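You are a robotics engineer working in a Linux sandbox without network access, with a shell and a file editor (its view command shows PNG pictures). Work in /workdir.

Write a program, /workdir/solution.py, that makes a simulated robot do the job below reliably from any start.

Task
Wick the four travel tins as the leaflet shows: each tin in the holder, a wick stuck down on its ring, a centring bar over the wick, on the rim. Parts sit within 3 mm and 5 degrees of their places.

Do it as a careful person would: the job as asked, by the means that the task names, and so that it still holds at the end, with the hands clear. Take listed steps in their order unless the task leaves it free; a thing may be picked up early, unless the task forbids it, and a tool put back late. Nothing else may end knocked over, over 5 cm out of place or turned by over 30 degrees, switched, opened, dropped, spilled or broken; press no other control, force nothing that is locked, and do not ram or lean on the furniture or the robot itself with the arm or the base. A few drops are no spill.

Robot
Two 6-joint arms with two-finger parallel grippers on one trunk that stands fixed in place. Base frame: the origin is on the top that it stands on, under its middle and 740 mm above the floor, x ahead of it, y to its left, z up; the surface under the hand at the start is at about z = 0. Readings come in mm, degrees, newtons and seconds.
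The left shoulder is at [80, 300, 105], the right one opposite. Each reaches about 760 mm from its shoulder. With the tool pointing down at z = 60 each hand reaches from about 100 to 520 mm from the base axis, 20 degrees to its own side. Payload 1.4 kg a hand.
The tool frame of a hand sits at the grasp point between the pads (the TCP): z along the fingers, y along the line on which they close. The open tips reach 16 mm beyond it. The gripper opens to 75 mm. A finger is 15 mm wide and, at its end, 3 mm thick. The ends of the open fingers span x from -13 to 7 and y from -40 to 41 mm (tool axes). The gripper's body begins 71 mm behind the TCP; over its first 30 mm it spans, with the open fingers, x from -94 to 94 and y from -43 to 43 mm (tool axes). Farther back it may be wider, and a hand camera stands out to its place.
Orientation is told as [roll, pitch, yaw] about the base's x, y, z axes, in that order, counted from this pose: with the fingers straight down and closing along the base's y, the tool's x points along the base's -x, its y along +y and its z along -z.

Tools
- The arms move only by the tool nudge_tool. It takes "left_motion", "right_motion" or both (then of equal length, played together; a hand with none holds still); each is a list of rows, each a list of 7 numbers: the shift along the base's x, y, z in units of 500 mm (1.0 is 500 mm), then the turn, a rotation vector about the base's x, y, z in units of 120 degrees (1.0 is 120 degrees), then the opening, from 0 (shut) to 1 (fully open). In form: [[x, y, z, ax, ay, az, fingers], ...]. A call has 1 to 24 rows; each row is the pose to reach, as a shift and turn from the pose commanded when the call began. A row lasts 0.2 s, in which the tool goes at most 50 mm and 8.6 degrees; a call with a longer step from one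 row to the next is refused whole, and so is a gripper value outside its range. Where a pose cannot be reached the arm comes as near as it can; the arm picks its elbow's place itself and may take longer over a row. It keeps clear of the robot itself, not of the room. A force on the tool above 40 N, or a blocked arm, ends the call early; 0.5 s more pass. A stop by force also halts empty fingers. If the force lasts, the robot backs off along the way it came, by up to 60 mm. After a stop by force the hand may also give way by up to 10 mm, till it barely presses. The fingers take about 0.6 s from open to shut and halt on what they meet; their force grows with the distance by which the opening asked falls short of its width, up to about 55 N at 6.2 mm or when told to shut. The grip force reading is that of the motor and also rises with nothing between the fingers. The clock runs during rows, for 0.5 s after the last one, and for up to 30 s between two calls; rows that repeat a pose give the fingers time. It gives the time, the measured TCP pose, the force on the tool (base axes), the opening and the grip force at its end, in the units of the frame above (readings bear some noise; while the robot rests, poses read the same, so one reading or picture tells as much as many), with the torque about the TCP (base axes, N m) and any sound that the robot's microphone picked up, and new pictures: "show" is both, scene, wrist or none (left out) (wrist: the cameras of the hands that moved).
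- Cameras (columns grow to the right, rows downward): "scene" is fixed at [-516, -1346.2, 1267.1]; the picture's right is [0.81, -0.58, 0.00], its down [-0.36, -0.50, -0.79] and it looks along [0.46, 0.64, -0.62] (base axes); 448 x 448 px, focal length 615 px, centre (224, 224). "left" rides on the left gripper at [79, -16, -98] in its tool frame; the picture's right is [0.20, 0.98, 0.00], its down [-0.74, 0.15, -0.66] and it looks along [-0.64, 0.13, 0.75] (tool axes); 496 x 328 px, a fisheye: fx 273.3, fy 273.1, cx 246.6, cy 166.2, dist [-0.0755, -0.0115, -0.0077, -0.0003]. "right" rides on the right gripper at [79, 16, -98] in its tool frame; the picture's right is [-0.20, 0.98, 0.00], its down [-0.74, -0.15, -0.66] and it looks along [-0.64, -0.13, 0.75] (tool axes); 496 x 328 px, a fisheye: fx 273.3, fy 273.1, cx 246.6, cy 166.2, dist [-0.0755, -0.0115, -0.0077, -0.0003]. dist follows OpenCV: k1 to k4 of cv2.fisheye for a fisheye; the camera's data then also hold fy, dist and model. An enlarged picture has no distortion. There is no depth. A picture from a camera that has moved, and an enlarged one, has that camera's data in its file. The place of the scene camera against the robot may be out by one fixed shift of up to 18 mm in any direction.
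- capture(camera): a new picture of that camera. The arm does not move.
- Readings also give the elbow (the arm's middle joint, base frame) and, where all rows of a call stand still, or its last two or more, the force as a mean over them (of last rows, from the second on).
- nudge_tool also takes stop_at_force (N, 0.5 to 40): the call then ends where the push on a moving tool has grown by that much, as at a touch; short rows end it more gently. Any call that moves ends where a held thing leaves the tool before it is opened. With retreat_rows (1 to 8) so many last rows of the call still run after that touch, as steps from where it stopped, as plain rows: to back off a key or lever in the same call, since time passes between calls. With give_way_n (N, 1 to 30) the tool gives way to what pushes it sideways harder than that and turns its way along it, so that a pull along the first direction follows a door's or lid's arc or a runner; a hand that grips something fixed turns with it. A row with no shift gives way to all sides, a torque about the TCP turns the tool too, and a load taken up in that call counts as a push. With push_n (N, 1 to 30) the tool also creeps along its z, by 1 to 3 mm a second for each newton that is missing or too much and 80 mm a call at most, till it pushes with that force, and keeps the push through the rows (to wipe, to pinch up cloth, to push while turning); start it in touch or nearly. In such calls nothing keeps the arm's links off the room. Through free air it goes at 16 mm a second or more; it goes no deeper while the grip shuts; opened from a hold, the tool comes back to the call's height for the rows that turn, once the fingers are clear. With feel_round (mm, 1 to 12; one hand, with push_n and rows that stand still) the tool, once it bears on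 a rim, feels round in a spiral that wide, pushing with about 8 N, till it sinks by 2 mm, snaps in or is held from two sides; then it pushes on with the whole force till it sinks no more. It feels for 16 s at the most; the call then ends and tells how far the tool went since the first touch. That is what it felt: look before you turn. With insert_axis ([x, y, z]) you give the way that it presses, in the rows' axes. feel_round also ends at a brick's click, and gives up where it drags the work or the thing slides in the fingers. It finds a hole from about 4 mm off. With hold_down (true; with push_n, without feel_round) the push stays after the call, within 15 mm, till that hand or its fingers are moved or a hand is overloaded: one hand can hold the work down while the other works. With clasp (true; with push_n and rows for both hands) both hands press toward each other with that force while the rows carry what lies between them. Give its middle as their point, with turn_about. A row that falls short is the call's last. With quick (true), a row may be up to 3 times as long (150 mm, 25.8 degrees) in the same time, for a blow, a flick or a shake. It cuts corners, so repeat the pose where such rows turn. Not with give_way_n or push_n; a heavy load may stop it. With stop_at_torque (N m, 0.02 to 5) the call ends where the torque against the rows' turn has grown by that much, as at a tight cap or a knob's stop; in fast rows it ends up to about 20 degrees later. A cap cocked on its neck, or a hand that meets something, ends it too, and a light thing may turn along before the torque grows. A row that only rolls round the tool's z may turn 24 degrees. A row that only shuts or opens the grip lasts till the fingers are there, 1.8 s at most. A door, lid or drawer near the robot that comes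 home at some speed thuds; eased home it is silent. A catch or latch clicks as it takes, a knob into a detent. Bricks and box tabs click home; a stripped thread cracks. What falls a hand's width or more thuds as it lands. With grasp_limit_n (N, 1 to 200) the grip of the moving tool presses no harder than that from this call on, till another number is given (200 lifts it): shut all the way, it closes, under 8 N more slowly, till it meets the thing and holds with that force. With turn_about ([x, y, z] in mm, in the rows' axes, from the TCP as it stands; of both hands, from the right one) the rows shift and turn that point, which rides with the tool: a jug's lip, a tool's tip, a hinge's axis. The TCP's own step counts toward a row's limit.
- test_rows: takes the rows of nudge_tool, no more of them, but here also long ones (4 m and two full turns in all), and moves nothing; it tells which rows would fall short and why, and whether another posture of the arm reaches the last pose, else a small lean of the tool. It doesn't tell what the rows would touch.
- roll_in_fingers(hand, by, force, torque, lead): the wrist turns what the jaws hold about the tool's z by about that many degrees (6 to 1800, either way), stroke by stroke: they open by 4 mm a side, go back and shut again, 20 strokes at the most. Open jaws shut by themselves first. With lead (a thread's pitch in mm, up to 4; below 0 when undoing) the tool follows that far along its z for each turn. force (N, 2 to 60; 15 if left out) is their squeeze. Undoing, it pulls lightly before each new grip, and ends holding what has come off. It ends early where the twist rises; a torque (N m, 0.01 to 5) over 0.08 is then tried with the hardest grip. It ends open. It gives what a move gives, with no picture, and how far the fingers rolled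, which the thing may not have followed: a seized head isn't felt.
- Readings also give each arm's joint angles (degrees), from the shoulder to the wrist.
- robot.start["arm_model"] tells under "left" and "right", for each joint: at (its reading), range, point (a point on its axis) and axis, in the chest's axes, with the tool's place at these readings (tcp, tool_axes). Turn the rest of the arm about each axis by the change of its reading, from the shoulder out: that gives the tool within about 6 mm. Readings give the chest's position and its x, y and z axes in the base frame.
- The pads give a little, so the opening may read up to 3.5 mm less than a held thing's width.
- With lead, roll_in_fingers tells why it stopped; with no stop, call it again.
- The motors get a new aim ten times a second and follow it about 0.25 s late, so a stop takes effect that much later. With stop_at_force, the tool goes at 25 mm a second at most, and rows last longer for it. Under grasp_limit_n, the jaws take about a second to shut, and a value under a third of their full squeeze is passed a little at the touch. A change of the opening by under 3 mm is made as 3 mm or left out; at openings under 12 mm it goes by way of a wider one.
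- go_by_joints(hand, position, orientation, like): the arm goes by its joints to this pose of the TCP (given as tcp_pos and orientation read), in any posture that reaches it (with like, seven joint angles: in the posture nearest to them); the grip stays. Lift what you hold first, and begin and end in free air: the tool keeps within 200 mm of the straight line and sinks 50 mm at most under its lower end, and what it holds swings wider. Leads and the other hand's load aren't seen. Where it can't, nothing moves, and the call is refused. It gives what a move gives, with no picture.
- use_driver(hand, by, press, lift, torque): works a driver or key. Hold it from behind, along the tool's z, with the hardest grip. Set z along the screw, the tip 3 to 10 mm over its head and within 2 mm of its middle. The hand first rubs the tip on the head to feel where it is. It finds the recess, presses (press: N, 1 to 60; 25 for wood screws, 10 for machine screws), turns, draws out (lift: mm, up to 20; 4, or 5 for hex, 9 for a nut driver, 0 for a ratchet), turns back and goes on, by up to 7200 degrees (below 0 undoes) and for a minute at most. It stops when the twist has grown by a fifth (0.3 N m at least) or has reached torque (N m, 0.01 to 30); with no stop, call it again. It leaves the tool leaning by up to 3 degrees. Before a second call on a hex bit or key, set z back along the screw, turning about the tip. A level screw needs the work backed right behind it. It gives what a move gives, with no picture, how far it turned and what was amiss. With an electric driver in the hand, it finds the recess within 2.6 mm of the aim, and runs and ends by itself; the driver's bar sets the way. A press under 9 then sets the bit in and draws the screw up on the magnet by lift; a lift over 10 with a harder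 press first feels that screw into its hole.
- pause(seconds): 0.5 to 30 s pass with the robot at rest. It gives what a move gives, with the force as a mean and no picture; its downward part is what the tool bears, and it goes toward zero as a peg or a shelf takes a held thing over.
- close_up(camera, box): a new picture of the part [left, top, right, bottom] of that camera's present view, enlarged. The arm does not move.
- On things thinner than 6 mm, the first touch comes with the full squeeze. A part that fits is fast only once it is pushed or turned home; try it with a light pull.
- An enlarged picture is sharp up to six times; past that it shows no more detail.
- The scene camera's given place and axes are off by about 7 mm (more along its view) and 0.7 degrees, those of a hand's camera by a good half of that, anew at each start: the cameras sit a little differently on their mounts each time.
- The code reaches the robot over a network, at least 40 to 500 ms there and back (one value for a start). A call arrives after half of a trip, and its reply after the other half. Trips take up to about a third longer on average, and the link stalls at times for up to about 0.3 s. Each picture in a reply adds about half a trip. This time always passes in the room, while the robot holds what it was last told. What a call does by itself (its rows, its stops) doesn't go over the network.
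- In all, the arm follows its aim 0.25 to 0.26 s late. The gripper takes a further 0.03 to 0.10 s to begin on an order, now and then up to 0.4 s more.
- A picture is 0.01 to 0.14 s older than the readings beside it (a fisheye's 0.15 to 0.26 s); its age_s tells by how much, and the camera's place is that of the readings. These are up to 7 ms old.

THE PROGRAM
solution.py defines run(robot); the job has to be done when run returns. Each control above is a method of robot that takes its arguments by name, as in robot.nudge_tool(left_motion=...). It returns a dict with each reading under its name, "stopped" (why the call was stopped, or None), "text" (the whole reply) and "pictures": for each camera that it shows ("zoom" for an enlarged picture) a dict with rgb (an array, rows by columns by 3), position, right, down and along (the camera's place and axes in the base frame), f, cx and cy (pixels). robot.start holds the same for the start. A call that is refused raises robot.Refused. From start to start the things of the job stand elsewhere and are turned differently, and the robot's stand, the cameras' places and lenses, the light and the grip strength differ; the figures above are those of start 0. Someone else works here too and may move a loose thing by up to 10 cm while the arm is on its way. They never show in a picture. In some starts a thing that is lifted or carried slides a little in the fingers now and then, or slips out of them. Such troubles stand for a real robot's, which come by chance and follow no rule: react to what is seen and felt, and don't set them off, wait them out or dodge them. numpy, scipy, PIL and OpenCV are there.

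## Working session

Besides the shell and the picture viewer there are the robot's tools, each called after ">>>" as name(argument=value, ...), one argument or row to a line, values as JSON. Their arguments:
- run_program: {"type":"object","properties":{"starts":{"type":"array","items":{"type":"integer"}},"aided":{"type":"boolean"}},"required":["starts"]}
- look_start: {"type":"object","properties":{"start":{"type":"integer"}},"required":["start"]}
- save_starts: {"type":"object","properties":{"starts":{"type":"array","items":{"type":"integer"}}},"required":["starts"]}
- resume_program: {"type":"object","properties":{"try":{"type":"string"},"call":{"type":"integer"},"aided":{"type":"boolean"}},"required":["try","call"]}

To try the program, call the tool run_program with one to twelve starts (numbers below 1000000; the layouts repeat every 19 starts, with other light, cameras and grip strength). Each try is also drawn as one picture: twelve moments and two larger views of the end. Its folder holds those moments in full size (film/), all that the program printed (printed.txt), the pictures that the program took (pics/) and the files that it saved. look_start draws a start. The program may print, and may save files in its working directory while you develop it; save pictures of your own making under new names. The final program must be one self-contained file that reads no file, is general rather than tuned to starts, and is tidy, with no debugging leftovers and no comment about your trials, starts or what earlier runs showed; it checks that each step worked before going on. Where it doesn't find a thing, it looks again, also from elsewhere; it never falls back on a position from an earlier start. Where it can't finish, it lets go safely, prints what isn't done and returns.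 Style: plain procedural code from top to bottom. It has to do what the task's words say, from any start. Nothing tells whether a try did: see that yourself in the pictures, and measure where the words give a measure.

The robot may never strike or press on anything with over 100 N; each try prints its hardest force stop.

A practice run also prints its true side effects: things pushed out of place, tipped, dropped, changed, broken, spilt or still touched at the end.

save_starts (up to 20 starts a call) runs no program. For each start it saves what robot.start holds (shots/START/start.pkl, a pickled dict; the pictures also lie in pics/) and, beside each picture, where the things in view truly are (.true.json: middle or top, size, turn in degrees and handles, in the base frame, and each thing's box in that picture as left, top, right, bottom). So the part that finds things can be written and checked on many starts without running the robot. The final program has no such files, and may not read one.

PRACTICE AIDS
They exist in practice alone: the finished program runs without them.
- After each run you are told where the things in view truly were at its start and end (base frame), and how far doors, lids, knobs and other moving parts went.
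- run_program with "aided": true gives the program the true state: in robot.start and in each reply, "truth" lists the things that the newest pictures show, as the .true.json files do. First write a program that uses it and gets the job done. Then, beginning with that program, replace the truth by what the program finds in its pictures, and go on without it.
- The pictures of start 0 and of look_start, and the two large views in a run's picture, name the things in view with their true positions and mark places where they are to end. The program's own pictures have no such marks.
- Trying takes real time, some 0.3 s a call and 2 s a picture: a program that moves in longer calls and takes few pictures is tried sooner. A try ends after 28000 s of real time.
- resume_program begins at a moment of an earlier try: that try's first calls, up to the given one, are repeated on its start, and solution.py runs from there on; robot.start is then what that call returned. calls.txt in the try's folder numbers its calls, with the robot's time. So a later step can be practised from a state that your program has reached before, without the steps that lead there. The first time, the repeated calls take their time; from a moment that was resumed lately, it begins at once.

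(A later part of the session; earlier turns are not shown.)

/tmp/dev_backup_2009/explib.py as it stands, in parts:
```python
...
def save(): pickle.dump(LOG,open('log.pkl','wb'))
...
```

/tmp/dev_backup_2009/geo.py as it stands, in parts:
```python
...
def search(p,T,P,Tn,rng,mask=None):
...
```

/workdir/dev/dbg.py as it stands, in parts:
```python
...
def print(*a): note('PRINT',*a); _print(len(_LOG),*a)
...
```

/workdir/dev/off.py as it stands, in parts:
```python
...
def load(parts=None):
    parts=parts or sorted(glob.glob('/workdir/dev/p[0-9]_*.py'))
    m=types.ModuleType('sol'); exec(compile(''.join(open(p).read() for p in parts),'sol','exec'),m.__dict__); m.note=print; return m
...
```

View /workdir/runs/057_start212/film.png

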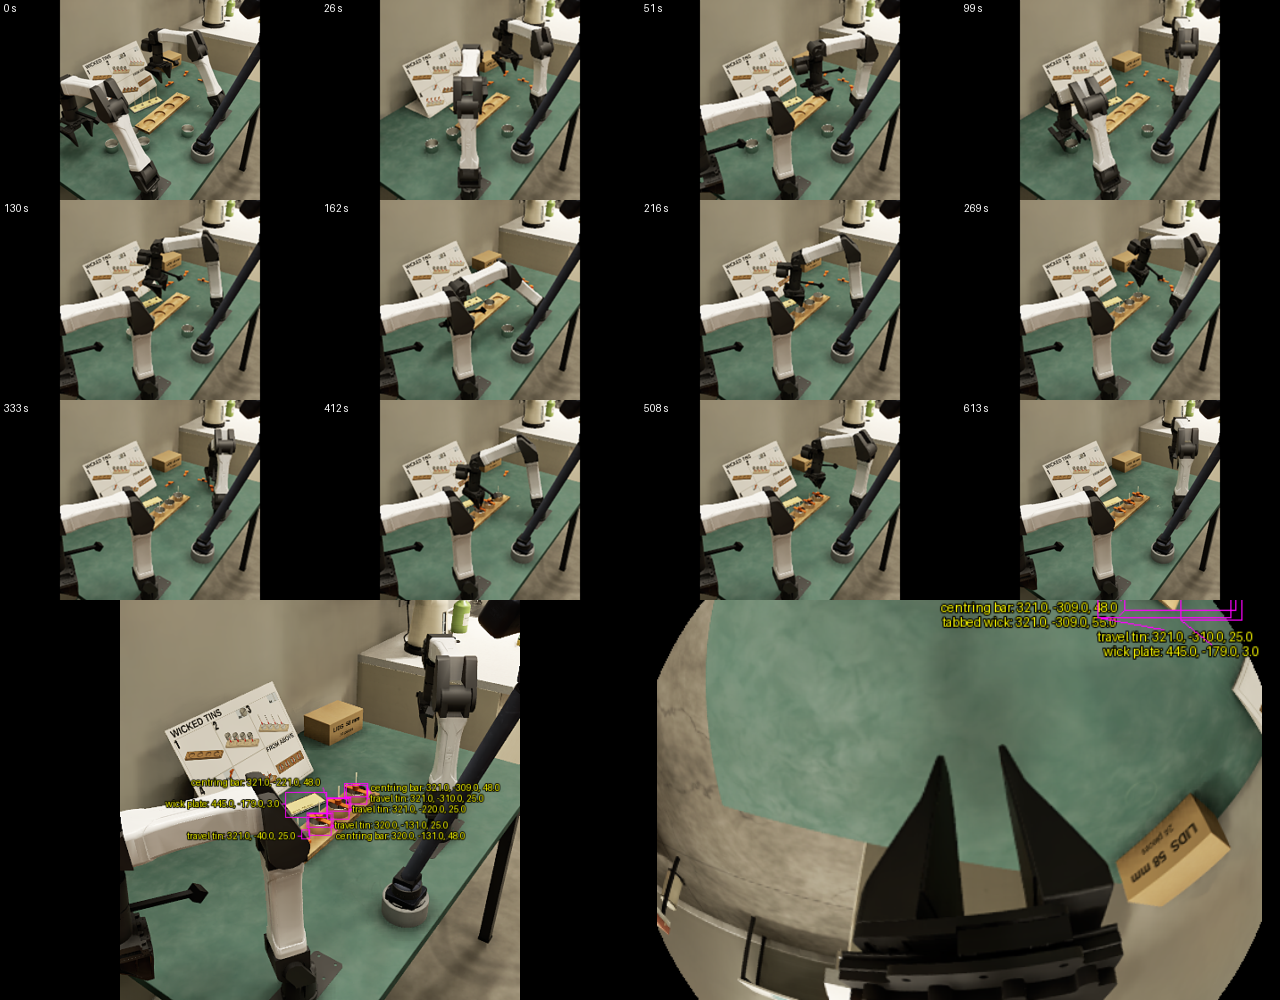

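```bash
cd /workdir/runs; for s in 212 214 217; do ls 057_start$s 057_start$s/film; ls 057_start$s/pics | grep png | tail -6; done
```

```text
057_start212:
calls.txt
film
film.png
pics
printed.txt
solution.py

057_start212/film:
00_0s.png
01_26s.png
02_51s.png
03_99s.png
04_130s.png
05_162s.png
06_216s.png
07_269s.png
08_333s.png
09_412s.png
10_508s.png
11_613s.png
507_zoom.png
508_zoom.png
511_zoom.png
512_zoom.png
521_zoom.png
522_zoom.png
057_start214:
calls.txt
film
film.png
pics
printed.txt
solution.py

057_start214/film:
00_0s.png
01_26s.png
02_51s.png
03_100s.png
04_130s.png
05_165s.png
06_206s.png
07_261s.png
08_325s.png
09_402s.png
10_500s.png
11_608s.png
506_zoom.png
507_zoom.png
511_zoom.png
512_zoom.png
522_zoom.png
523_zoom.png
057_start217:
calls.txt
film
film.png
pics
printed.txt
solution.py

057_start217/film:
00_0s.png
01_26s.png
02_52s.png
03_104s.png
04_134s.png
05_167s.png
06_211s.png
07_261s.png
08_324s.png
09_400s.png
10_495s.png
11_585s.png
482_zoom.png
483_zoom.png
486_zoom.png
487_zoom.png
500_zoom.png
501_zoom.png
```

```bash
cd /workdir/dev; cat > last.py <<'E'
import sys,glob,json,numpy as np
from PIL import Image, ImageDraw
run=sys.argv[1]; starts=sys.argv[2:]
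rows=[]
for s in starts:
    d=f"../runs/{run}_start{s}/pics"
    fs=sorted(glob.glob(d+"/*_zoom.png"),key=lambda f:int(f.split('/')[-1].split('_')[0]))
    last={}
    for f in fs:
        j=json.load(open(f[:-4]+".json"))
        p=np.array(j["position"]);a=np.array(j["along"])
        q=p+a*(55-p[2])/a[2]
        y0={1:60,10:260,13:-140}.get(int(s)%19,-40)
        k=int(round((y0-q[1])/90))
        if 0<=k<4: last[k]=f
    row=Image.new("RGB",(4*300,300))
    for k,f in last.items():
        im=Image.open(f).convert("RGB").resize((300,300),Image.LANCZOS)
        ImageDraw.Draw(im).text((4,4),f"{s} y={y0-90*k} {f.split('/')[-1]}",fill=(255,255,0))
        row.paste(im,(300*k,0))
    rows.append(np.array(row))
Image.fromarray(np.vstack(rows)).save("last.png")
E
python3 last.py 057 212 214 217
```

```text
(no output)
```

View /workdir/dev/last.png

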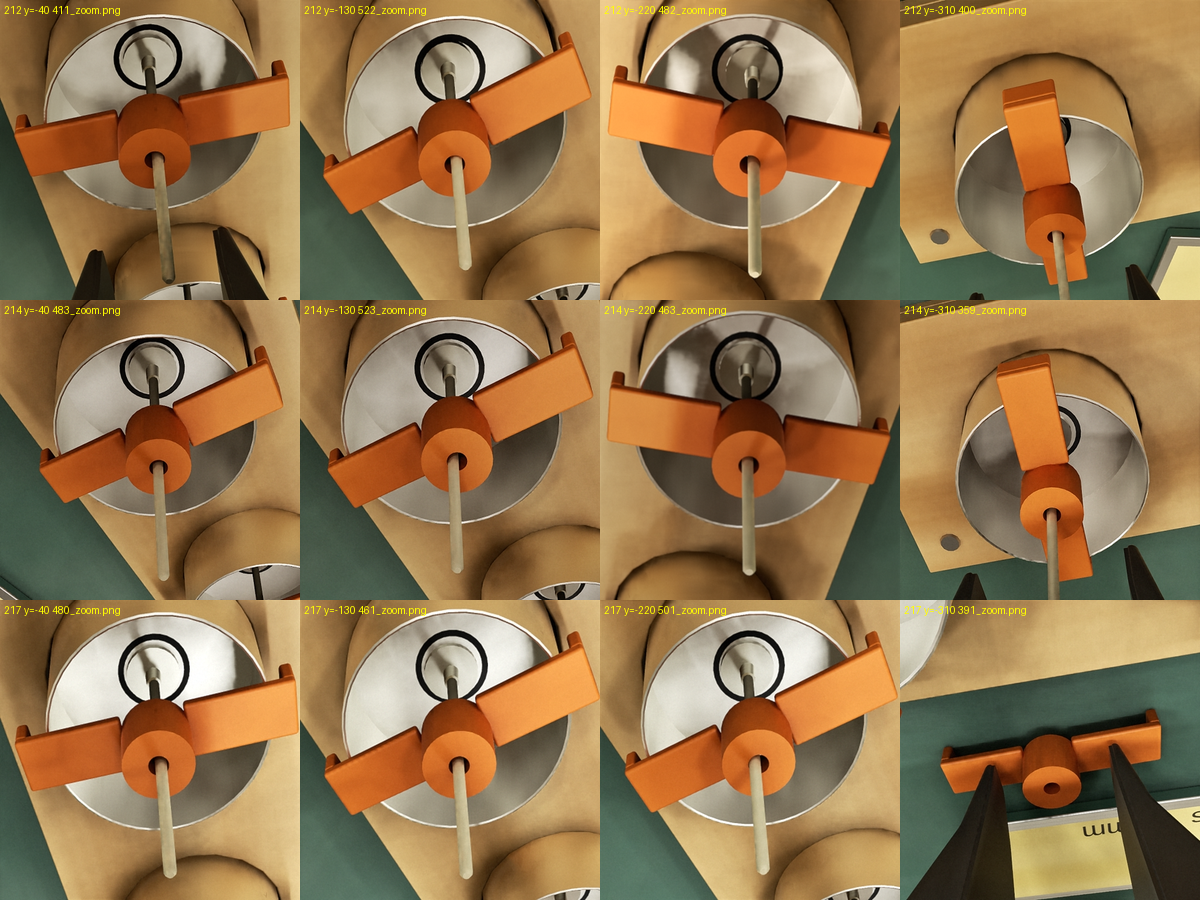

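```bash
cd /workdir/dev; cat ../runs/057_start212/pics/522_zoom.json; echo; python3 - <<'E'
s=open("last.py").read()
s=s.replace('''a=np.array(j["along"])
''','''w,h=Image.open(f).size
        a=np.array(j["along"])+np.array(j["right"])*(w/2-j["cx"])/j["f"]+np.array(j["down"])*(h/2-j["cy"])/j["f"]
''').replace('if 0<=k<4: last[k]=f','if 0<=k<4 and abs(q[0]-(220 if int(s)%19==10 else 320))<45: last[k]=f')
open("last.py","w").write(s)
E
python3 last.py 057 212 214 217
```

```text
{"position": [268.2, -309.9, 230.7], "right": [-0.8917, 0.4498, -0.0504], "down": [0.2216, 0.5308, 0.818], "along": [0.3947, 0.7182, -0.573], "f": 1316.1, "cx": 228.8, "cy": 766.3, "age_s": 0.256}
```

View /workdir/dev/last.png

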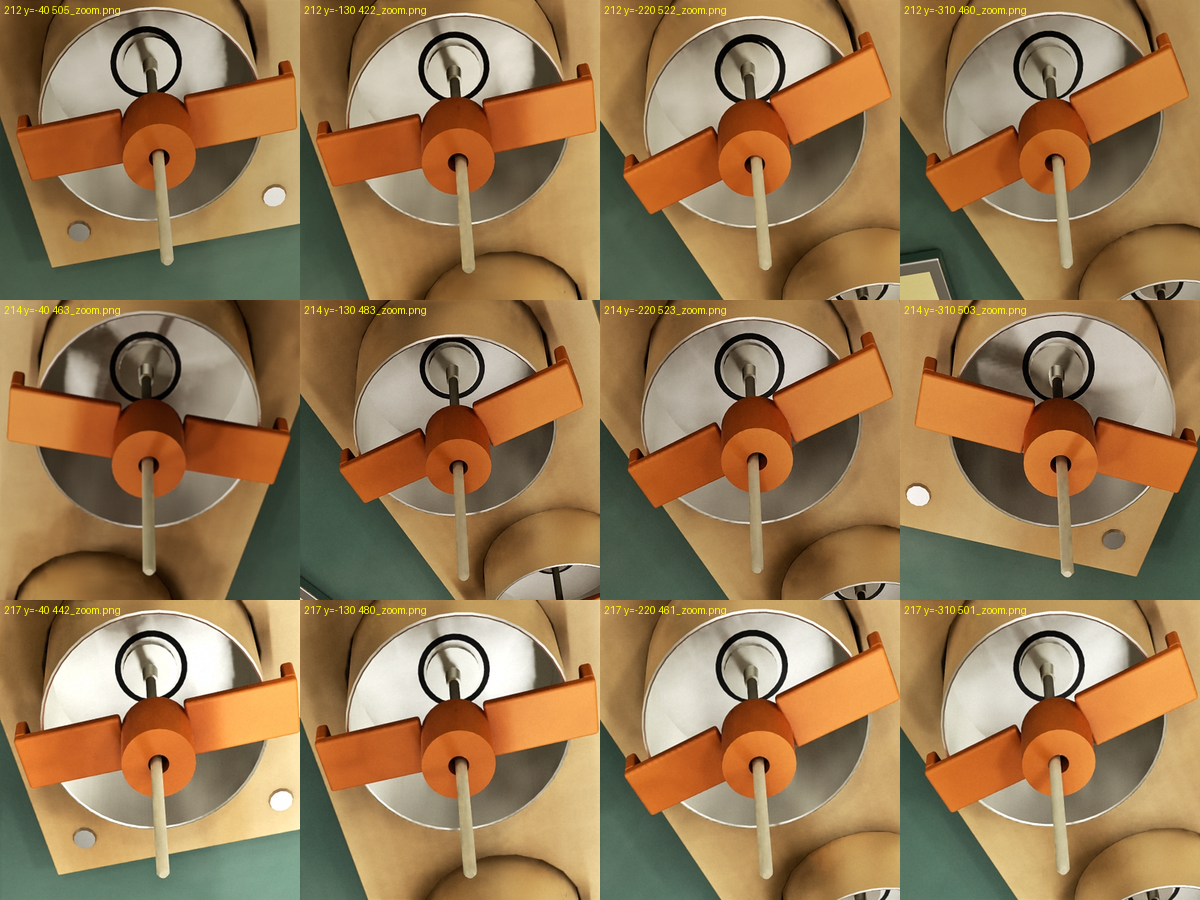

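>>> run_program(
  starts=[224,225,226,227,228,229,230,231,232,233,234,238],
)

```text
start 224: the program ran to its end; ended at 604 s after 506 calls; force stops 0; side effects: none; picture: runs/058_start224/film.png
truly, at the start (base frame, mm): travel tin middle [179.0, 20.0, 19.0], turned -140.0 degrees; tabbed wick middle [467.0, -52.0, 51.0], turned 91.0 degrees; centring bar middle [404.0, -396.0, 11.0], turned 30.0 degrees; travel tin middle [289.0, 97.0, 19.0], turned -139.0 degrees; tabbed wick middle [468.0, -100.0, 51.0], turned 91.0 degrees; centring bar middle [173.0, -269.0, 11.0], turned -158.0 degrees; travel tin middle [311.0, 247.0, 19.0], turned -83.0 degrees; tabbed wick middle [469.0, -148.0, 51.0], turned 91.0 degrees; centring bar middle [515.0, -536.0, 11.0], turned -87.0 degrees; travel tin middle [450.0, 47.0, 19.0], turned -124.0 degrees; tabbed wick middle [470.0, -196.0, 51.0], turned 91.0 degrees; centring bar middle [361.0, -476.0, 11.0], turned -143.0 degrees; wick plate middle [464.0, -124.0, 3.0], turned -89.0 degrees; wick spool middle [630.0, 325.0, 40.0], turned 90.0 degrees; leaflet middle [615.0, -183.0, 133.0], turned -91.0 degrees; lid carton middle [630.0, -655.0, 40.0], turned -97.0 degrees
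truly, at the end (base frame, mm): travel tin middle [320.0, -220.0, 25.0], turned 158.0 degrees; tabbed wick middle [321.0, -40.0, 55.0], turned 63.0 degrees; centring bar middle [320.0, -130.0, 48.0], turned 1.0 degrees; travel tin middle [319.0, -310.0, 25.0], turned 128.0 degrees; tabbed wick middle [318.0, -311.0, 55.0], turned 25.0 degrees; centring bar middle [319.0, -311.0, 48.0], turned -180.0 degrees; travel tin middle [320.0, -41.0, 25.0], turned -115.0 degrees; tabbed wick middle [319.0, -219.0, 55.0], turned 45.0 degrees; centring bar middle [320.0, -40.0, 48.0], turned 0.0 degrees; travel tin middle [320.0, -131.0, 25.0], turned -172.0 degrees; centring bar middle [320.0, -220.0, 48.0], turned -179.0 degrees
All four tins are wicked.

start 225: the program ran to its end; ended at 697 s after 450 calls; force stops 0; side effects: none; picture: runs/058_start225/film.png
truly, at the start (base frame, mm): travel tin middle [203.0, -185.0, 19.0], turned -21.0 degrees; tabbed wick middle [423.0, -24.0, 51.0], turned 90.0 degrees; centring bar middle [431.0, -298.0, 11.0], turned -98.0 degrees; travel tin middle [349.0, 119.0, 19.0], turned 144.0 degrees; tabbed wick middle [423.0, -72.0, 51.0], turned 90.0 degrees; centring bar middle [377.0, -505.0, 11.0], turned -102.0 degrees; travel tin middle [240.0, 214.0, 19.0], turned -101.0 degrees; tabbed wick middle [424.0, -120.0, 51.0], turned 90.0 degrees; centring bar middle [277.0, -669.0, 11.0], turned 87.0 degrees; travel tin middle [326.0, 264.0, 19.0], turned 83.0 degrees; tabbed wick middle [424.0, -168.0, 51.0], turned 90.0 degrees; centring bar middle [500.0, -537.0, 11.0], turned 91.0 degrees; wick plate middle [419.0, -96.0, 3.0], turned -90.0 degrees; wick spool middle [630.0, 325.0, 40.0], turned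 90.0 degrees; leaflet middle [601.0, -60.0, 133.0], turned -90.0 degrees; lid carton middle [630.0, -655.0, 40.0], turned -97.0 degrees
truly, at the end (base frame, mm): travel tin middle [320.0, -310.0, 25.0], turned -47.0 degrees; tabbed wick middle [319.0, -310.0, 55.0], turned 10.0 degrees; centring bar middle [320.0, -39.0, 48.0], turned 180.0 degrees; travel tin middle [320.0, -220.0, 25.0], turned 133.0 degrees; tabbed wick middle [320.0, -129.0, 55.0], turned 51.0 degrees; centring bar middle [319.0, -220.0, 48.0], turned 0.0 degrees; travel tin middle [320.0, -39.0, 25.0], turned -127.0 degrees; tabbed wick middle [320.0, -220.0, 55.0], turned 48.0 degrees; centring bar middle [319.0, -129.0, 48.0], turned -179.0 degrees; travel tin middle [320.0, -129.0, 25.0], turned 27.0 degrees; tabbed wick middle [320.0, -40.0, 55.0], turned 64.0 degrees; centring bar middle [320.0, -311.0, 48.0], turned -180.0 degrees
All four tins are wicked.

start 226: the program ran to its end; ended at 590 s after 474 calls; force stops 0; side effects: none; picture: runs/058_start226/film.png
truly, at the start (base frame, mm): travel tin middle [293.0, 99.0, 19.0], turned -134.0 degrees; tabbed wick middle [438.0, -40.0, 51.0], turned 94.0 degrees; centring bar middle [377.0, -505.0, 11.0], turned 102.0 degrees; travel tin middle [211.0, 222.0, 19.0], turned 94.0 degrees; tabbed wick middle [441.0, -88.0, 51.0], turned 94.0 degrees; centring bar middle [442.0, -580.0, 11.0], turned 80.0 degrees; travel tin middle [185.0, -76.0, 19.0], turned 68.0 degrees; tabbed wick middle [445.0, -136.0, 51.0], turned 94.0 degrees; centring bar middle [612.0, -412.0, 11.0], turned 135.0 degrees; travel tin middle [409.0, 134.0, 19.0], turned 12.0 degrees; tabbed wick middle [449.0, -184.0,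 51.0], turned 94.0 degrees; centring bar middle [383.0, -378.0, 11.0], turned 48.0 degrees; wick plate middle [438.0, -113.0, 3.0], turned -86.0 degrees; wick spool middle [630.0, 325.0, 40.0], turned 90.0 degrees; leaflet middle [602.0, -147.0, 133.0], turned -91.0 degrees; lid carton middle [630.0, -655.0, 40.0], turned -97.0 degrees
truly, at the end (base frame, mm): travel tin middle [321.0, -310.0, 25.0], turned 136.0 degrees; tabbed wick middle [319.0, -309.0, 55.0], turned 35.0 degrees; centring bar middle [319.0, -129.0, 48.0], turned 180.0 degrees; travel tin middle [320.0, -39.0, 25.0], turned 49.0 degrees; tabbed wick middle [320.0, -130.0, 55.0], turned 65.0 degrees; centring bar middle [320.0, -220.0, 48.0], turned -180.0 degrees; travel tin middle [321.0, -220.0, 25.0], turned 24.0 degrees; tabbed wick middle [321.0, -221.0, 55.0], turned 47.0 degrees; centring bar middle [319.0, -39.0, 48.0], turned -179.0 degrees; travel tin middle [319.0, -129.0, 25.0], turned -19.0 degrees; tabbed wick middle [320.0, -38.0, 55.0], turned 67.0 degrees; centring bar middle [320.0, -309.0, 48.0], turned 0.0 degrees
All four tins are wicked.

start 227: the program ran to its end; ended at 635 s after 499 calls; force stops 0; side effects: none; picture: runs/058_start227/film.png
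truly, at the start (base frame, mm): travel tin middle [309.0, 90.0, 19.0], turned -68.0 degrees; tabbed wick middle [465.0, -205.0, 51.0], turned 80.0 degrees; centring bar middle [515.0, -545.0, 11.0], turned 66.0 degrees; travel tin middle [205.0, -92.0, 19.0], turned -24.0 degrees; tabbed wick middle [456.0, -253.0, 51.0], turned 80.0 degrees; centring bar middle [403.0, -567.0, 11.0], turned 139.0 degrees; travel tin middle [130.0, 64.0, 19.0], turned 84.0 degrees; tabbed wick middle [448.0, -300.0, 51.0], turned 80.0 degrees; centring bar middle [204.0, -187.0, 11.0], turned -124.0 degrees; travel tin middle [439.0, 89.0, 19.0], turned 119.0 degrees; tabbed wick middle [439.0, -347.0, 51.0], turned 80.0 degrees; centring bar middle [580.0, -454.0, 11.0], turned 40.0 degrees; wick plate middle [447.0, -275.0, 3.0], turned -100.0 degrees; leaflet middle [615.0, -177.0, 133.0], turned -89.0 degrees; wick spool middle [630.0, 325.0, 40.0], turned 90.0 degrees; lid carton middle [630.0, -655.0, 40.0], turned -97.0 degrees
truly, at the end (base frame, mm): travel tin middle [320.0, -129.0, 25.0], turned -85.0 degrees; tabbed wick middle [320.0, -130.0, 55.0], turned 33.0 degrees; centring bar middle [319.0, -39.0, 48.0], turned 179.0 degrees; travel tin middle [320.0, -220.0, 25.0], turned -68.0 degrees; tabbed wick middle [320.0, -39.0, 55.0], turned 78.0 degrees; centring bar middle [320.0, -221.0, 48.0], turned -180.0 degrees; travel tin middle [320.0, -309.0, 25.0], turned -23.0 degrees; tabbed wick middle [320.0, -220.0, 55.0], turned 170.0 degrees; centring bar middle [320.0, -129.0, 48.0], turned 180.0 degrees; travel tin middle [320.0, -39.0, 25.0], turned 87.0 degrees; tabbed wick middle [319.0, -309.0, 55.0], turned 158.0 degrees; centring bar middle [319.0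, -309.0, 48.0], turned 0.0 degrees; wick plate middle [447.0, -275.0, 3.0], turned -100.0 degrees
Trying again: the tin is not where it was.
All four tins are wicked.

start 228: the program ran to its end; ended at 1022 s after 670 calls; force stops 0; side effects: none; picture: runs/058_start228/film.png
truly, at the start (base frame, mm): travel tin middle [214.0, 223.0, 19.0], turned -63.0 degrees; tabbed wick middle [441.0, -93.0, 51.0], turned 92.0 degrees; centring bar middle [459.0, -623.0, 11.0], turned 170.0 degrees; travel tin middle [413.0, 194.0, 19.0], turned -127.0 degrees; tabbed wick middle [442.0, -141.0, 51.0], turned 92.0 degrees; centring bar middle [238.0, -425.0, 11.0], turned 106.0 degrees; travel tin middle [340.0, 74.0, 19.0], turned -80.0 degrees; tabbed wick middle [444.0, -189.0, 51.0], turned 92.0 degrees; centring bar middle [336.0, -545.0, 11.0], turned 11.0 degrees; travel tin middle [149.0, -71.0, 19.0], turned 65.0 degrees; tabbed wick middle [445.0, -237.0, 51.0], turned 92.0 degrees; centring bar middle [397.0, -415.0, 11.0], turned -85.0 degrees; wick plate middle [438.0, -166.0, 3.0], turned -88.0 degrees; leaflet middle [585.0, -175.0, 133.0], turned -90.0 degrees; wick spool middle [630.0, 325.0, 40.0], turned 90.0 degrees; lid carton middle [630.0, -655.0, 40.0], turned -97.0 degrees
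truly, at the end (base frame, mm): travel tin middle [320.0, -130.0, 25.0], turned -123.0 degrees; tabbed wick middle [320.0, -131.0, 55.0], turned 58.0 degrees; centring bar middle [319.0, -310.0, 48.0], turned -179.0 degrees; travel tin middle [320.0, -40.0, 25.0], turned -165.0 degrees; tabbed wick middle [319.0, -310.0, 55.0], turned 28.0 degrees; centring bar middle [319.0, -130.0, 48.0], turned 180.0 degrees; travel tin middle [320.0, -221.0, 25.0], turned -97.0 degrees; tabbed wick middle [321.0, -221.0, 55.0], turned 42.0 degrees; centring bar middle [319.0, -221.0, 48.0], turned 0.0 degrees; travel tin middle [320.0, -310.0, 25.0], turned 3.0 degrees; tabbed wick middle [320.0, -39.0, 55.0], turned 132.0 degrees; centring bar middle [319.0, -40.0, 48.0], turned 0.0 degrees
Trying again: the tin slipped out of the fingers.
Trying again: the tin slipped out of the fingers.
All four tins are wicked.

start 229: the program ran to its end; ended at 897 s after 552 calls; force stops 0; side effects: none; picture: runs/058_start229/film.png
truly, at the start (base frame, mm): travel tin middle [203.0, -156.0, 19.0], turned -9.0 degrees; tabbed wick middle [472.0, 15.0, 51.0], turned 82.0 degrees; centring bar middle [419.0, -464.0, 11.0], turned -137.0 degrees; travel tin middle [443.0, 111.0, 19.0], turned -106.0 degrees; tabbed wick middle [465.0, -32.0, 51.0], turned 82.0 degrees; centring bar middle [446.0, -230.0, 11.0], turned -168.0 degrees; travel tin middle [218.0, 61.0, 19.0], turned -129.0 degrees; tabbed wick middle [457.0, -80.0, 51.0], turned 82.0 degrees; centring bar middle [217.0, -370.0, 11.0], turned -27.0 degrees; travel tin middle [402.0, 245.0, 19.0], turned -31.0 degrees; tabbed wick middle [450.0, -127.0, 51.0], turned 82.0 degrees; centring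 bar middle [360.0, -341.0, 11.0], turned -31.0 degrees; wick plate middle [456.0, -55.0, 3.0], turned -98.0 degrees; wick spool middle [630.0, 425.0, 40.0], turned 90.0 degrees; leaflet middle [619.0, -75.0, 133.0], turned -90.0 degrees; lid carton middle [630.0, -555.0, 40.0], turned -97.0 degrees
truly, at the end (base frame, mm): travel tin middle [320.0, -119.0, 25.0], turned -16.0 degrees; tabbed wick middle [321.0, 59.0, 55.0], turned 48.0 degrees; centring bar middle [320.0, -119.0, 48.0], turned -180.0 degrees; travel tin middle [321.0, 60.0, 25.0], turned -107.0 degrees; tabbed wick middle [320.0, -31.0, 55.0], turned 81.0 degrees; centring bar middle [321.0, 59.0, 48.0], turned -178.0 degrees; travel tin middle [320.0, -210.0, 25.0], turned -160.0 degrees; tabbed wick middle [321.0, -118.0, 55.0], turned 65.0 degrees; centring bar middle [319.0, -210.0, 48.0], turned 0.0 degrees; travel tin middle [320.0, -29.0, 25.0], turned -78.0 degrees; tabbed wick middle [320.0, -209.0, 55.0], turned 49.0 degrees; centring bar middle [319.0, -30.0, 48.0], turned 0.0 degrees
Trying again: the tin is not where it was.
All four tins are wicked.

start 230: the program ran to its end; ended at 626 s after 439 calls; force stops 0; side effects: none; picture: runs/058_start230/film.png
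truly, at the start (base frame, mm): travel tin middle [142.0, -25.0, 19.0], turned 116.0 degrees; tabbed wick middle [461.0, -101.0, 51.0], turned 95.0 degrees; centring bar middle [439.0, -406.0, 11.0], turned 82.0 degrees; travel tin middle [443.0, 40.0, 19.0], turned -58.0 degrees; tabbed wick middle [466.0, -149.0, 51.0], turned 95.0 degrees; centring bar middle [458.0, -318.0, 11.0], turned -16.0 degrees; travel tin middle [362.0, 157.0, 19.0], turned -124.0 degrees; tabbed wick middle [470.0, -197.0, 51.0], turned 95.0 degrees; centring bar middle [415.0, -572.0, 11.0], turned -53.0 degrees; travel tin middle [534.0, 152.0, 19.0], turned 80.0 degrees; tabbed wick middle [474.0, -245.0, 51.0], turned 95.0 degrees; centring bar middle [156.0, -571.0, 11.0], turned 93.0 degrees; wick plate middle [463.0, -174.0, 3.0], turned -85.0 degrees; wick spool middle [630.0, 325.0, 40.0], turned 90.0 degrees; leaflet middle [619.0, -175.0, 133.0], turned -90.0 degrees; lid carton middle [630.0, -655.0, 40.0], turned -97.0 degrees
truly, at the end (base frame, mm): travel tin middle [320.0, -309.0, 25.0], turned 72.0 degrees; tabbed wick middle [321.0, -130.0, 55.0], turned 63.0 degrees; centring bar middle [320.0, -39.0, 48.0], turned -180.0 degrees; travel tin middle [320.0, -220.0, 25.0], turned -58.0 degrees; tabbed wick middle [319.0, -310.0, 55.0], turned 34.0 degrees; centring bar middle [318.0, -309.0, 48.0], turned 1.0 degrees; travel tin middle [320.0, -40.0, 25.0], turned -154.0 degrees; tabbed wick middle [320.0, -220.0, 55.0], turned 49.0 degrees; centring bar middle [321.0, -131.0, 48.0], turned 0.0 degrees; travel tin middle [320.0, -130.0, 25.0], turned 35.0 degrees; tabbed wick middle [321.0, -39.0, 55.0], turned 145.0 degrees; centring bar middle [319.0, -220.0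, 48.0], turned -180.0 degrees
All four tins are wicked.

start 231: the program ran to its end; ended at 631 s after 495 calls; force stops 0; side effects: none; picture: runs/058_start231/film.png
truly, at the start (base frame, mm): travel tin middle [349.0, 197.0, 19.0], turned -94.0 degrees; tabbed wick middle [471.0, -111.0, 51.0], turned 73.0 degrees; centring bar middle [454.0, -626.0, 11.0], turned -78.0 degrees; travel tin middle [126.0, -88.0, 19.0], turned -22.0 degrees; tabbed wick middle [457.0, -157.0, 51.0], turned 73.0 degrees; centring bar middle [465.0, -442.0, 11.0], turned 84.0 degrees; travel tin middle [327.0, 79.0, 19.0], turned -89.0 degrees; tabbed wick middle [443.0, -203.0, 51.0], turned 73.0 degrees; centring bar middle [225.0, -546.0, 11.0], turned -54.0 degrees; travel tin middle [243.0, 105.0, 19.0], turned 100.0 degrees; tabbed wick middle [428.0, -249.0, 51.0], turned 73.0 degrees; centring bar middle [310.0, -598.0, 11.0], turned 4.0 degrees; wick plate middle [445.0, -179.0, 3.0], turned -107.0 degrees; wick spool middle [630.0, 325.0, 40.0], turned 90.0 degrees; leaflet middle [619.0, -175.0, 133.0], turned -90.0 degrees; lid carton middle [630.0, -655.0, 40.0], turned -97.0 degrees
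truly, at the end (base frame, mm): travel tin middle [319.0, -40.0, 25.0], turned -139.0 degrees; tabbed wick middle [320.0, -40.0, 55.0], turned 42.0 degrees; centring bar middle [320.0, -309.0, 48.0], turned 0.0 degrees; travel tin middle [320.0, -309.0, 25.0], turned -52.0 degrees; tabbed wick middle [319.0, -130.0, 55.0], turned 57.0 degrees; centring bar middle [320.0, -40.0, 48.0], turned -180.0 degrees; travel tin middle [320.0, -130.0, 25.0], turned -75.0 degrees; tabbed wick middle [320.0, -310.0, 55.0], turned 29.0 degrees; centring bar middle [320.0, -219.0, 48.0], turned 0.0 degrees; travel tin middle [321.0, -220.0, 25.0], turned 132.0 degrees; tabbed wick middle [321.0, -218.0, 55.0], turned 45.0 degrees; centring bar middle [320.0, -130.0, 48.0], turned 0.0 degrees; mould tube middle [340.0, 810.0, 45.0], turned 90.0 degrees; mould tube middle [408.0, 845.0, 45.0], turned 90.0 degrees; wick plate middle [445.0, -178.0, 3.0], turned -107.0 degrees
Trying again: the tin slipped out of the fingers.
All four tins are wicked.

start 232: the program ran to its end; ended at 654 s after 469 calls; force stops 0; side effects: none; picture: runs/058_start232/film.png
truly, at the start (base frame, mm): travel tin middle [325.0, 254.0, 19.0], turned 13.0 degrees; tabbed wick middle [446.0, -116.0, 51.0], turned 93.0 degrees; centring bar middle [349.0, -421.0, 11.0], turned 179.0 degrees; travel tin middle [471.0, 48.0, 19.0], turned -101.0 degrees; tabbed wick middle [449.0, -164.0, 51.0], turned 93.0 degrees; centring bar middle [538.0, -472.0, 11.0], turned 14.0 degrees; travel tin middle [337.0, 78.0, 19.0], turned -131.0 degrees; tabbed wick middle [451.0, -212.0, 51.0], turned 93.0 degrees; centring bar middle [475.0, -449.0, 11.0], turned 93.0 degrees;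 travel tin middle [213.0, -37.0, 19.0], turned -79.0 degrees; tabbed wick middle [454.0, -260.0, 51.0], turned 93.0 degrees; centring bar middle [352.0, -519.0, 11.0], turned 15.0 degrees; wick plate middle [445.0, -188.0, 3.0], turned -87.0 degrees; leaflet middle [619.0, -175.0, 133.0], turned -90.0 degrees; wick spool middle [630.0, 325.0, 40.0], turned 90.0 degrees; lid carton middle [630.0, -655.0, 40.0], turned -97.0 degrees
truly, at the end (base frame, mm): travel tin middle [320.0, -40.0, 25.0], turned 0.0 degrees; tabbed wick middle [319.0, -311.0, 55.0], turned 35.0 degrees; centring bar middle [321.0, -129.0, 48.0], turned 180.0 degrees; travel tin middle [321.0, -130.0, 25.0], turned -143.0 degrees; tabbed wick middle [321.0, -130.0, 55.0], turned 87.0 degrees; centring bar middle [319.0, -310.0, 48.0], turned 0.0 degrees; travel tin middle [320.0, -220.0, 25.0], turned -144.0 degrees; tabbed wick middle [320.0, -219.0, 55.0], turned 48.0 degrees; centring bar middle [320.0, -219.0, 48.0], turned -179.0 degrees; travel tin middle [320.0, -311.0, 25.0], turned -137.0 degrees; tabbed wick middle [320.0, -40.0, 55.0], turned 138.0 degrees; centring bar middle [319.0, -40.0, 48.0], turned 0.0 degrees
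Trying again: the tin is not where it was.
All four tins are wicked.

start 233: the program ran to its end; ended at 690 s after 499 calls; force stops 0; side effects: none; picture: runs/058_start233/film.png
truly, at the start (base frame, mm): travel tin middle [507.0, 197.0, 19.0], turned -133.0 degrees; tabbed wick middle [454.0, -31.0, 51.0], turned 99.0 degrees; centring bar middle [356.0, -536.0, 11.0], turned -172.0 degrees; travel tin middle [427.0, 106.0, 19.0], turned -81.0 degrees; tabbed wick middle [462.0, -79.0, 51.0], turned 99.0 degrees; centring bar middle [421.0, -677.0, 11.0], turned -102.0 degrees; travel tin middle [314.0, 166.0, 19.0], turned -156.0 degrees; tabbed wick middle [470.0, -126.0, 51.0], turned 99.0 degrees; centring bar middle [281.0, -639.0, 11.0], turned 112.0 degrees; travel tin middle [212.0, -8.0, 19.0], turned -19.0 degrees; tabbed wick middle [478.0, -173.0, 51.0], turned 99.0 degrees; centring bar middle [440.0, -403.0, 11.0], turned 126.0 degrees; wick plate middle [461.0, -103.0, 3.0], turned -81.0 degrees; wick spool middle [630.0, 325.0, 40.0], turned 90.0 degrees; leaflet middle [619.0, -175.0, 133.0], turned -90.0 degrees; lid carton middle [630.0, -655.0, 40.0], turned -97.0 degrees
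truly, at the end (base frame, mm): travel tin middle [320.0, -130.0, 25.0], turned -180.0 degrees; tabbed wick middle [320.0, -40.0, 55.0], turned 82.0 degrees; centring bar middle [319.0, -130.0, 48.0], turned 180.0 degrees; travel tin middle [320.0, -41.0, 25.0], turned -112.0 degrees; tabbed wick middle [321.0, -220.0, 55.0], turned 66.0 degrees; centring bar middle [320.0, -41.0, 48.0], turned 0.0 degrees; travel tin middle [320.0, -310.0, 25.0], turned 170.0 degrees; tabbed wick middle [319.0, -129.0, 55.0], turned 86.0 degrees; centring bar middle [320.0, -311.0, 48.0], turned 180.0 degrees; travel tin middle [321.0, -220.0, 25.0], turned -66.0 degrees; tabbed wick middle [321.0, -310.0, 55.0], turned 101.0 degrees; centring bar middle [320.0, -220.0, 48.0], turned 180.0 degrees
Trying again: the tin is not where it was.
All four tins are wicked.

start 234: the program ran to its end; ended at 581 s after 476 calls; force stops 0; side effects: none; picture: runs/058_start234/film.png
truly, at the start (base frame, mm): travel tin middle [336.0, 178.0, 19.0], turned -39.0 degrees; tabbed wick middle [470.0, -112.0, 51.0], turned 83.0 degrees; centring bar middle [352.0, -635.0, 11.0], turned 111.0 degrees; travel tin middle [557.0, 160.0, 19.0], turned 62.0 degrees; tabbed wick middle [464.0, -160.0, 51.0], turned 83.0 degrees; centring bar middle [251.0, -643.0, 11.0], turned -173.0 degrees; travel tin middle [452.0, 1.0, 19.0], turned -73.0 degrees; tabbed wick middle [459.0, -208.0, 51.0], turned 83.0 degrees; centring bar middle [337.0, -465.0, 11.0], turned 140.0 degrees; travel tin middle [204.0, -19.0, 19.0], turned 85.0 degrees; tabbed wick middle [453.0, -255.0, 51.0], turned 83.0 degrees; centring bar middle [508.0, -525.0, 11.0], turned 12.0 degrees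; wick plate middle [457.0, -183.0, 3.0], turned -97.0 degrees; leaflet middle [619.0, -175.0, 133.0], turned -90.0 degrees; wick spool middle [630.0, 325.0, 40.0], turned 90.0 degrees; lid carton middle [630.0, -655.0, 40.0], turned -97.0 degrees
truly, at the end (base frame, mm): travel tin middle [319.0, -40.0, 25.0], turned -56.0 degrees; tabbed wick middle [322.0, -130.0, 55.0], turned 55.0 degrees; centring bar middle [321.0, -130.0, 48.0], turned 180.0 degrees; travel tin middle [321.0, -130.0, 25.0], turned 17.0 degrees; tabbed wick middle [320.0, -40.0, 55.0], turned 84.0 degrees; centring bar middle [320.0, -41.0, 48.0], turned -180.0 degrees; travel tin middle [321.0, -310.0, 25.0], turned -90.0 degrees; tabbed wick middle [321.0, -219.0, 55.0], turned 52.0 degrees; centring bar middle [321.0, -220.0, 48.0], turned -180.0 degrees; travel tin middle [320.0, -219.0, 25.0], turned 38.0 degrees; tabbed wick middle [321.0, -309.0, 55.0], turned 38.0 degrees; centring bar middle [320.0, -309.0, 48.0], turned 0.0 degrees
All four tins are wicked.

start 238: the program ran to its end; ended at 641 s after 460 calls; force stops 0; side effects: none; picture: runs/058_start238/film.png
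truly, at the start (base frame, mm): travel tin middle [143.0, 488.0, 19.0], turned -33.0 degrees; tabbed wick middle [371.0, 129.0, 51.0], turned 93.0 degrees; centring bar middle [111.0, 111.0, 11.0], turned -103.0 degrees; travel tin middle [3.0, 136.0, 19.0], turned -116.0 degrees; tabbed wick middle [374.0, 81.0, 51.0], turned 93.0 degrees; centring bar middle [344.0, -223.0, 11.0], turned -55.0 degrees; travel tin middle [345.0, 293.0, 19.0], turned -56.0 degrees; tabbed wick middle [376.0, 33.0, 51.0], turned 93.0 degrees; centring bar middle [295.0, 165.0, 11.0], turned 98.0 degrees; travel tin middle [288.0, 498.0, 19.0], turned 168.0 degrees; tabbed wick middle [379.0, -15.0, 51.0], turned 93.0 degrees; centring bar middle [356.0, -131.0, 11.0], turned -39.0 degrees; lid carton middle [530.0, -355.0, 40.0], turned -97.0 degrees; leaflet middle [519.0, 125.0, 133.0], turned -90.0 degrees; wick plate middle [370.0, 57.0, 3.0], turned -87.0 degrees; wick spool middle [530.0, 625.0, 40.0], turned 90.0 degrees
truly, at the end (base frame, mm): travel tin middle [219.0, 170.0, 25.0], turned -153.0 degrees; tabbed wick middle [220.0, 170.0, 55.0], turned 94.0 degrees; centring bar middle [218.0, 80.0, 48.0], turned -180.0 degrees; travel tin middle [220.0, 81.0, 25.0], turned -100.0 degrees; tabbed wick middle [220.0, -10.0, 55.0], turned 96.0 degrees; centring bar middle [219.0, -9.0, 48.0], turned 0.0 degrees; travel tin middle [219.0, -10.0, 25.0], turned -117.0 degrees; tabbed wick middle [219.0, 80.0, 55.0], turned 103.0 degrees; centring bar middle [220.0, 260.0, 48.0], turned -1.0 degrees; travel tin middle [220.0, 261.0, 25.0], turned 153.0 degrees; tabbed wick middle [220.0, 261.0, 55.0], turned 124.0 degrees; centring bar middle [218.0, 170.0, 48.0], turned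 0.0 degrees; wick spool middle [530.0, 625.0, 40.0], turned 90.0 degrees; lid carton middle [530.0, -355.0, 40.0], turned -97.0 degrees
truly, parts that move: kettle switch turns from 0 (shut) to 14 (open) degrees: 0 at the start, 0 to 0 on the way, 0 at the end
All four tins are wicked.
```

```bash
cd /workdir/dev; python3 last.py 058 224 228 231 229
```

```text
(no output)
```

View /workdir/dev/last.png

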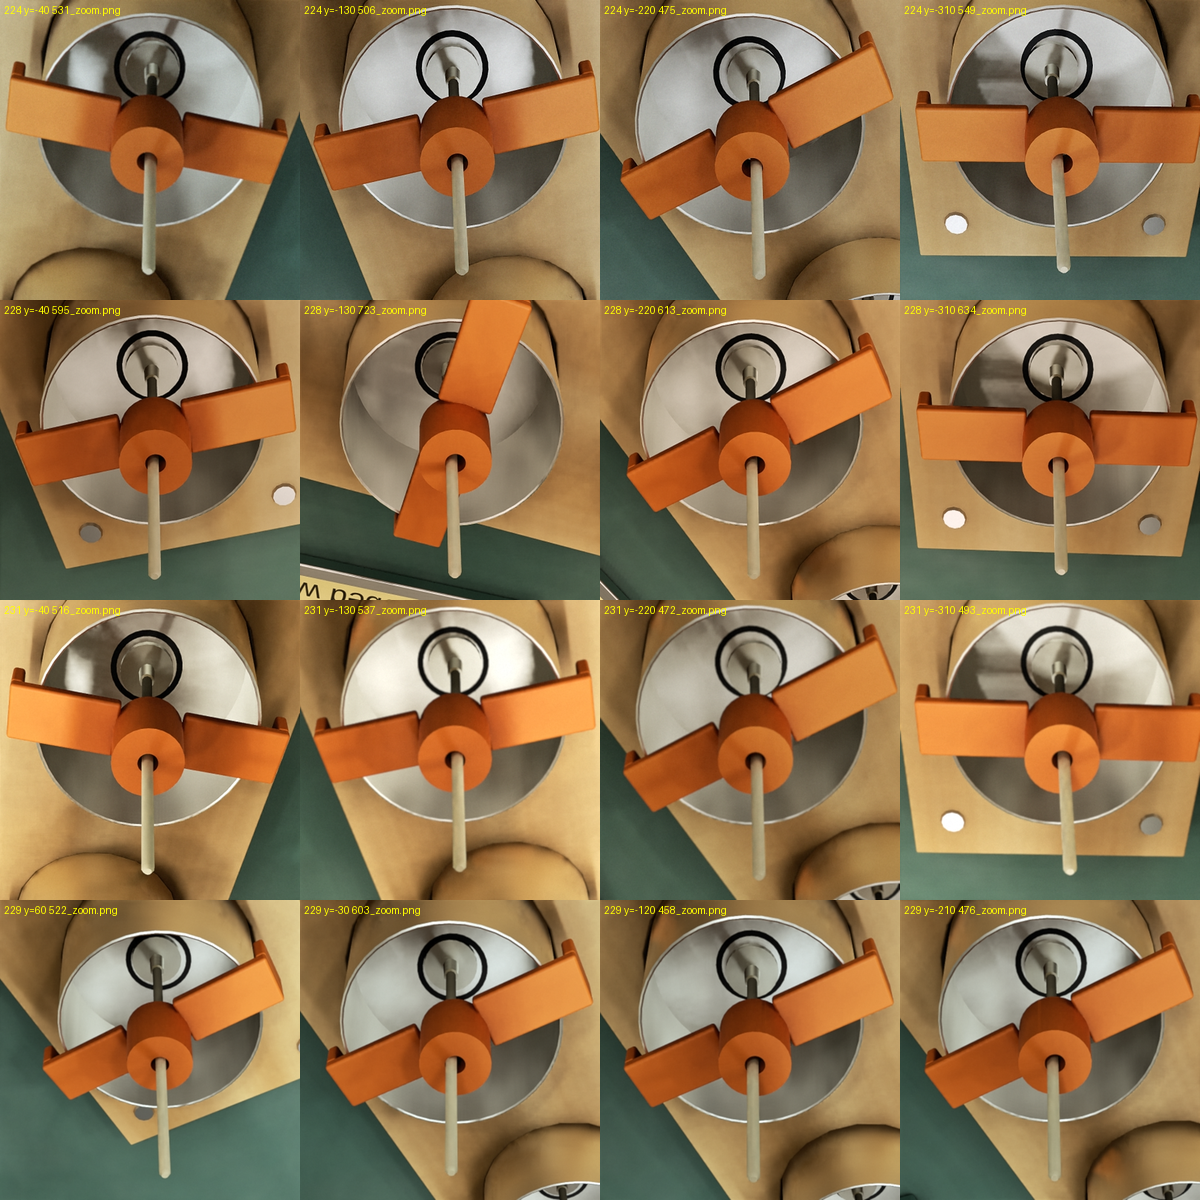

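View /workdir/runs/058_start228/film.png

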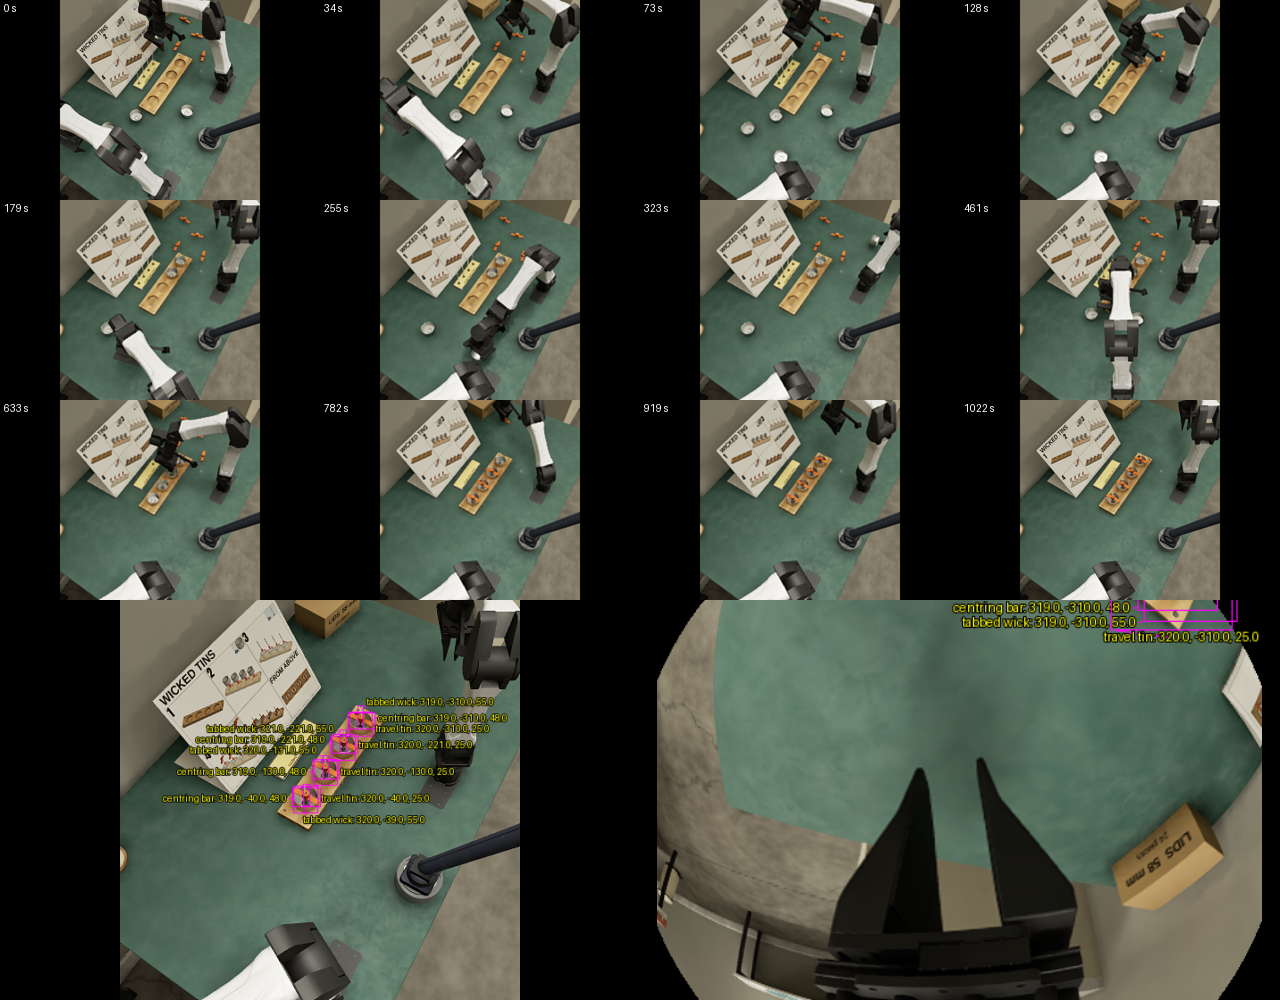

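```bash
cd /workdir; python3 - <<'E'
import ast,re
src=open("solution.py").read(); t=ast.parse(src)
for f in [n for n in ast.walk(t) if isinstance(n,ast.FunctionDef)]:
    st={n.id for n in ast.walk(f) if isinstance(n,ast.Name) and isinstance(n.ctx,ast.Store)}|{a.arg for a in f.args.args}
    ld={n.id for n in ast.walk(f) if isinstance(n,ast.Name) and isinstance(n.ctx,ast.Load)}
    if st-ld-{"_"}: print("unused in",f.name,st-ld-{"_"})
names={n.id for n in ast.walk(t) if isinstance(n,ast.Name) and isinstance(n.ctx,ast.Load)}
for n in t.body:
    if isinstance(n,(ast.Import,ast.ImportFrom)):
        for a in n.names:
            if (a.asname or a.name) not in names: print("unused import",a.name)
print([ (i+1,l.strip()) for i,l in enumerate(src.splitlines()) if re.search(r'\b(open\(|truth|pickle|imwrite|imread|sleep|TODO|debug|trial|np\.(load|save))',l)])
for i,l in enumerate(src.splitlines()):
    if '#' in l and '-----' not in l: print(i+1,l.strip())
print([l.strip() for l in src.splitlines() if 'print(' in l])
E
cmp solution.py runs/058_start228/solution.py && echo same
```

```text
[]
15 # Sizes of the parts, in mm.
176 # The readings' errors: six joint offsets, three joints' sag, the arm's place and the camera's.
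428 # How an edge shows: colour weights, and whether it is a step down outwards or any step.
821 # For each kind of thing: its edges and convex bodies; the blocks that it fills (half length, half width, rounding, height);
822 # the opening to take it with and the widths read on it; the height of the fingertips on it and the tool's best tilt;
823 # the turn that leaves it the same; its height in a pocket; and the gaps over that place to arrive at, to aim from and to be in by.
884 # For each kind: its rods (radius, from z, to z), hollows of the same form, bricks (lower and upper corner) and points of its core;
885 # the holds on it (pose of the pads, their depth beyond the TCP, turns of the tool, least and greatest tilt) and the openings for them;
886 # and the lean from which it still rights itself.
1208 # Leaning far lengthens the reach, but there is room for that only over bare table.
1422 # Poses about an arm's base: distance, angle towards the other arm, height, turn of the tool and its tilt.
1710 # The fingers open while they still press, for a tab peels off if its wick is held while the arm eases.
1984 # Threading a bar can rock a tab loose, so at last each wick is pressed home once more.
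['print(f"Leaving out a view: {setback}.")', 'print(f"Trying again: {setback}.")', 'print("Not done: " + "; ".join(faults) + "." if faults else "All four tins are wicked.")', 'print(f"Trying again: {setback}.")', 'print("Not done: the work place was not made out, and nothing was moved.")', 'print(f"Trying again: {setback}.")']
same
```

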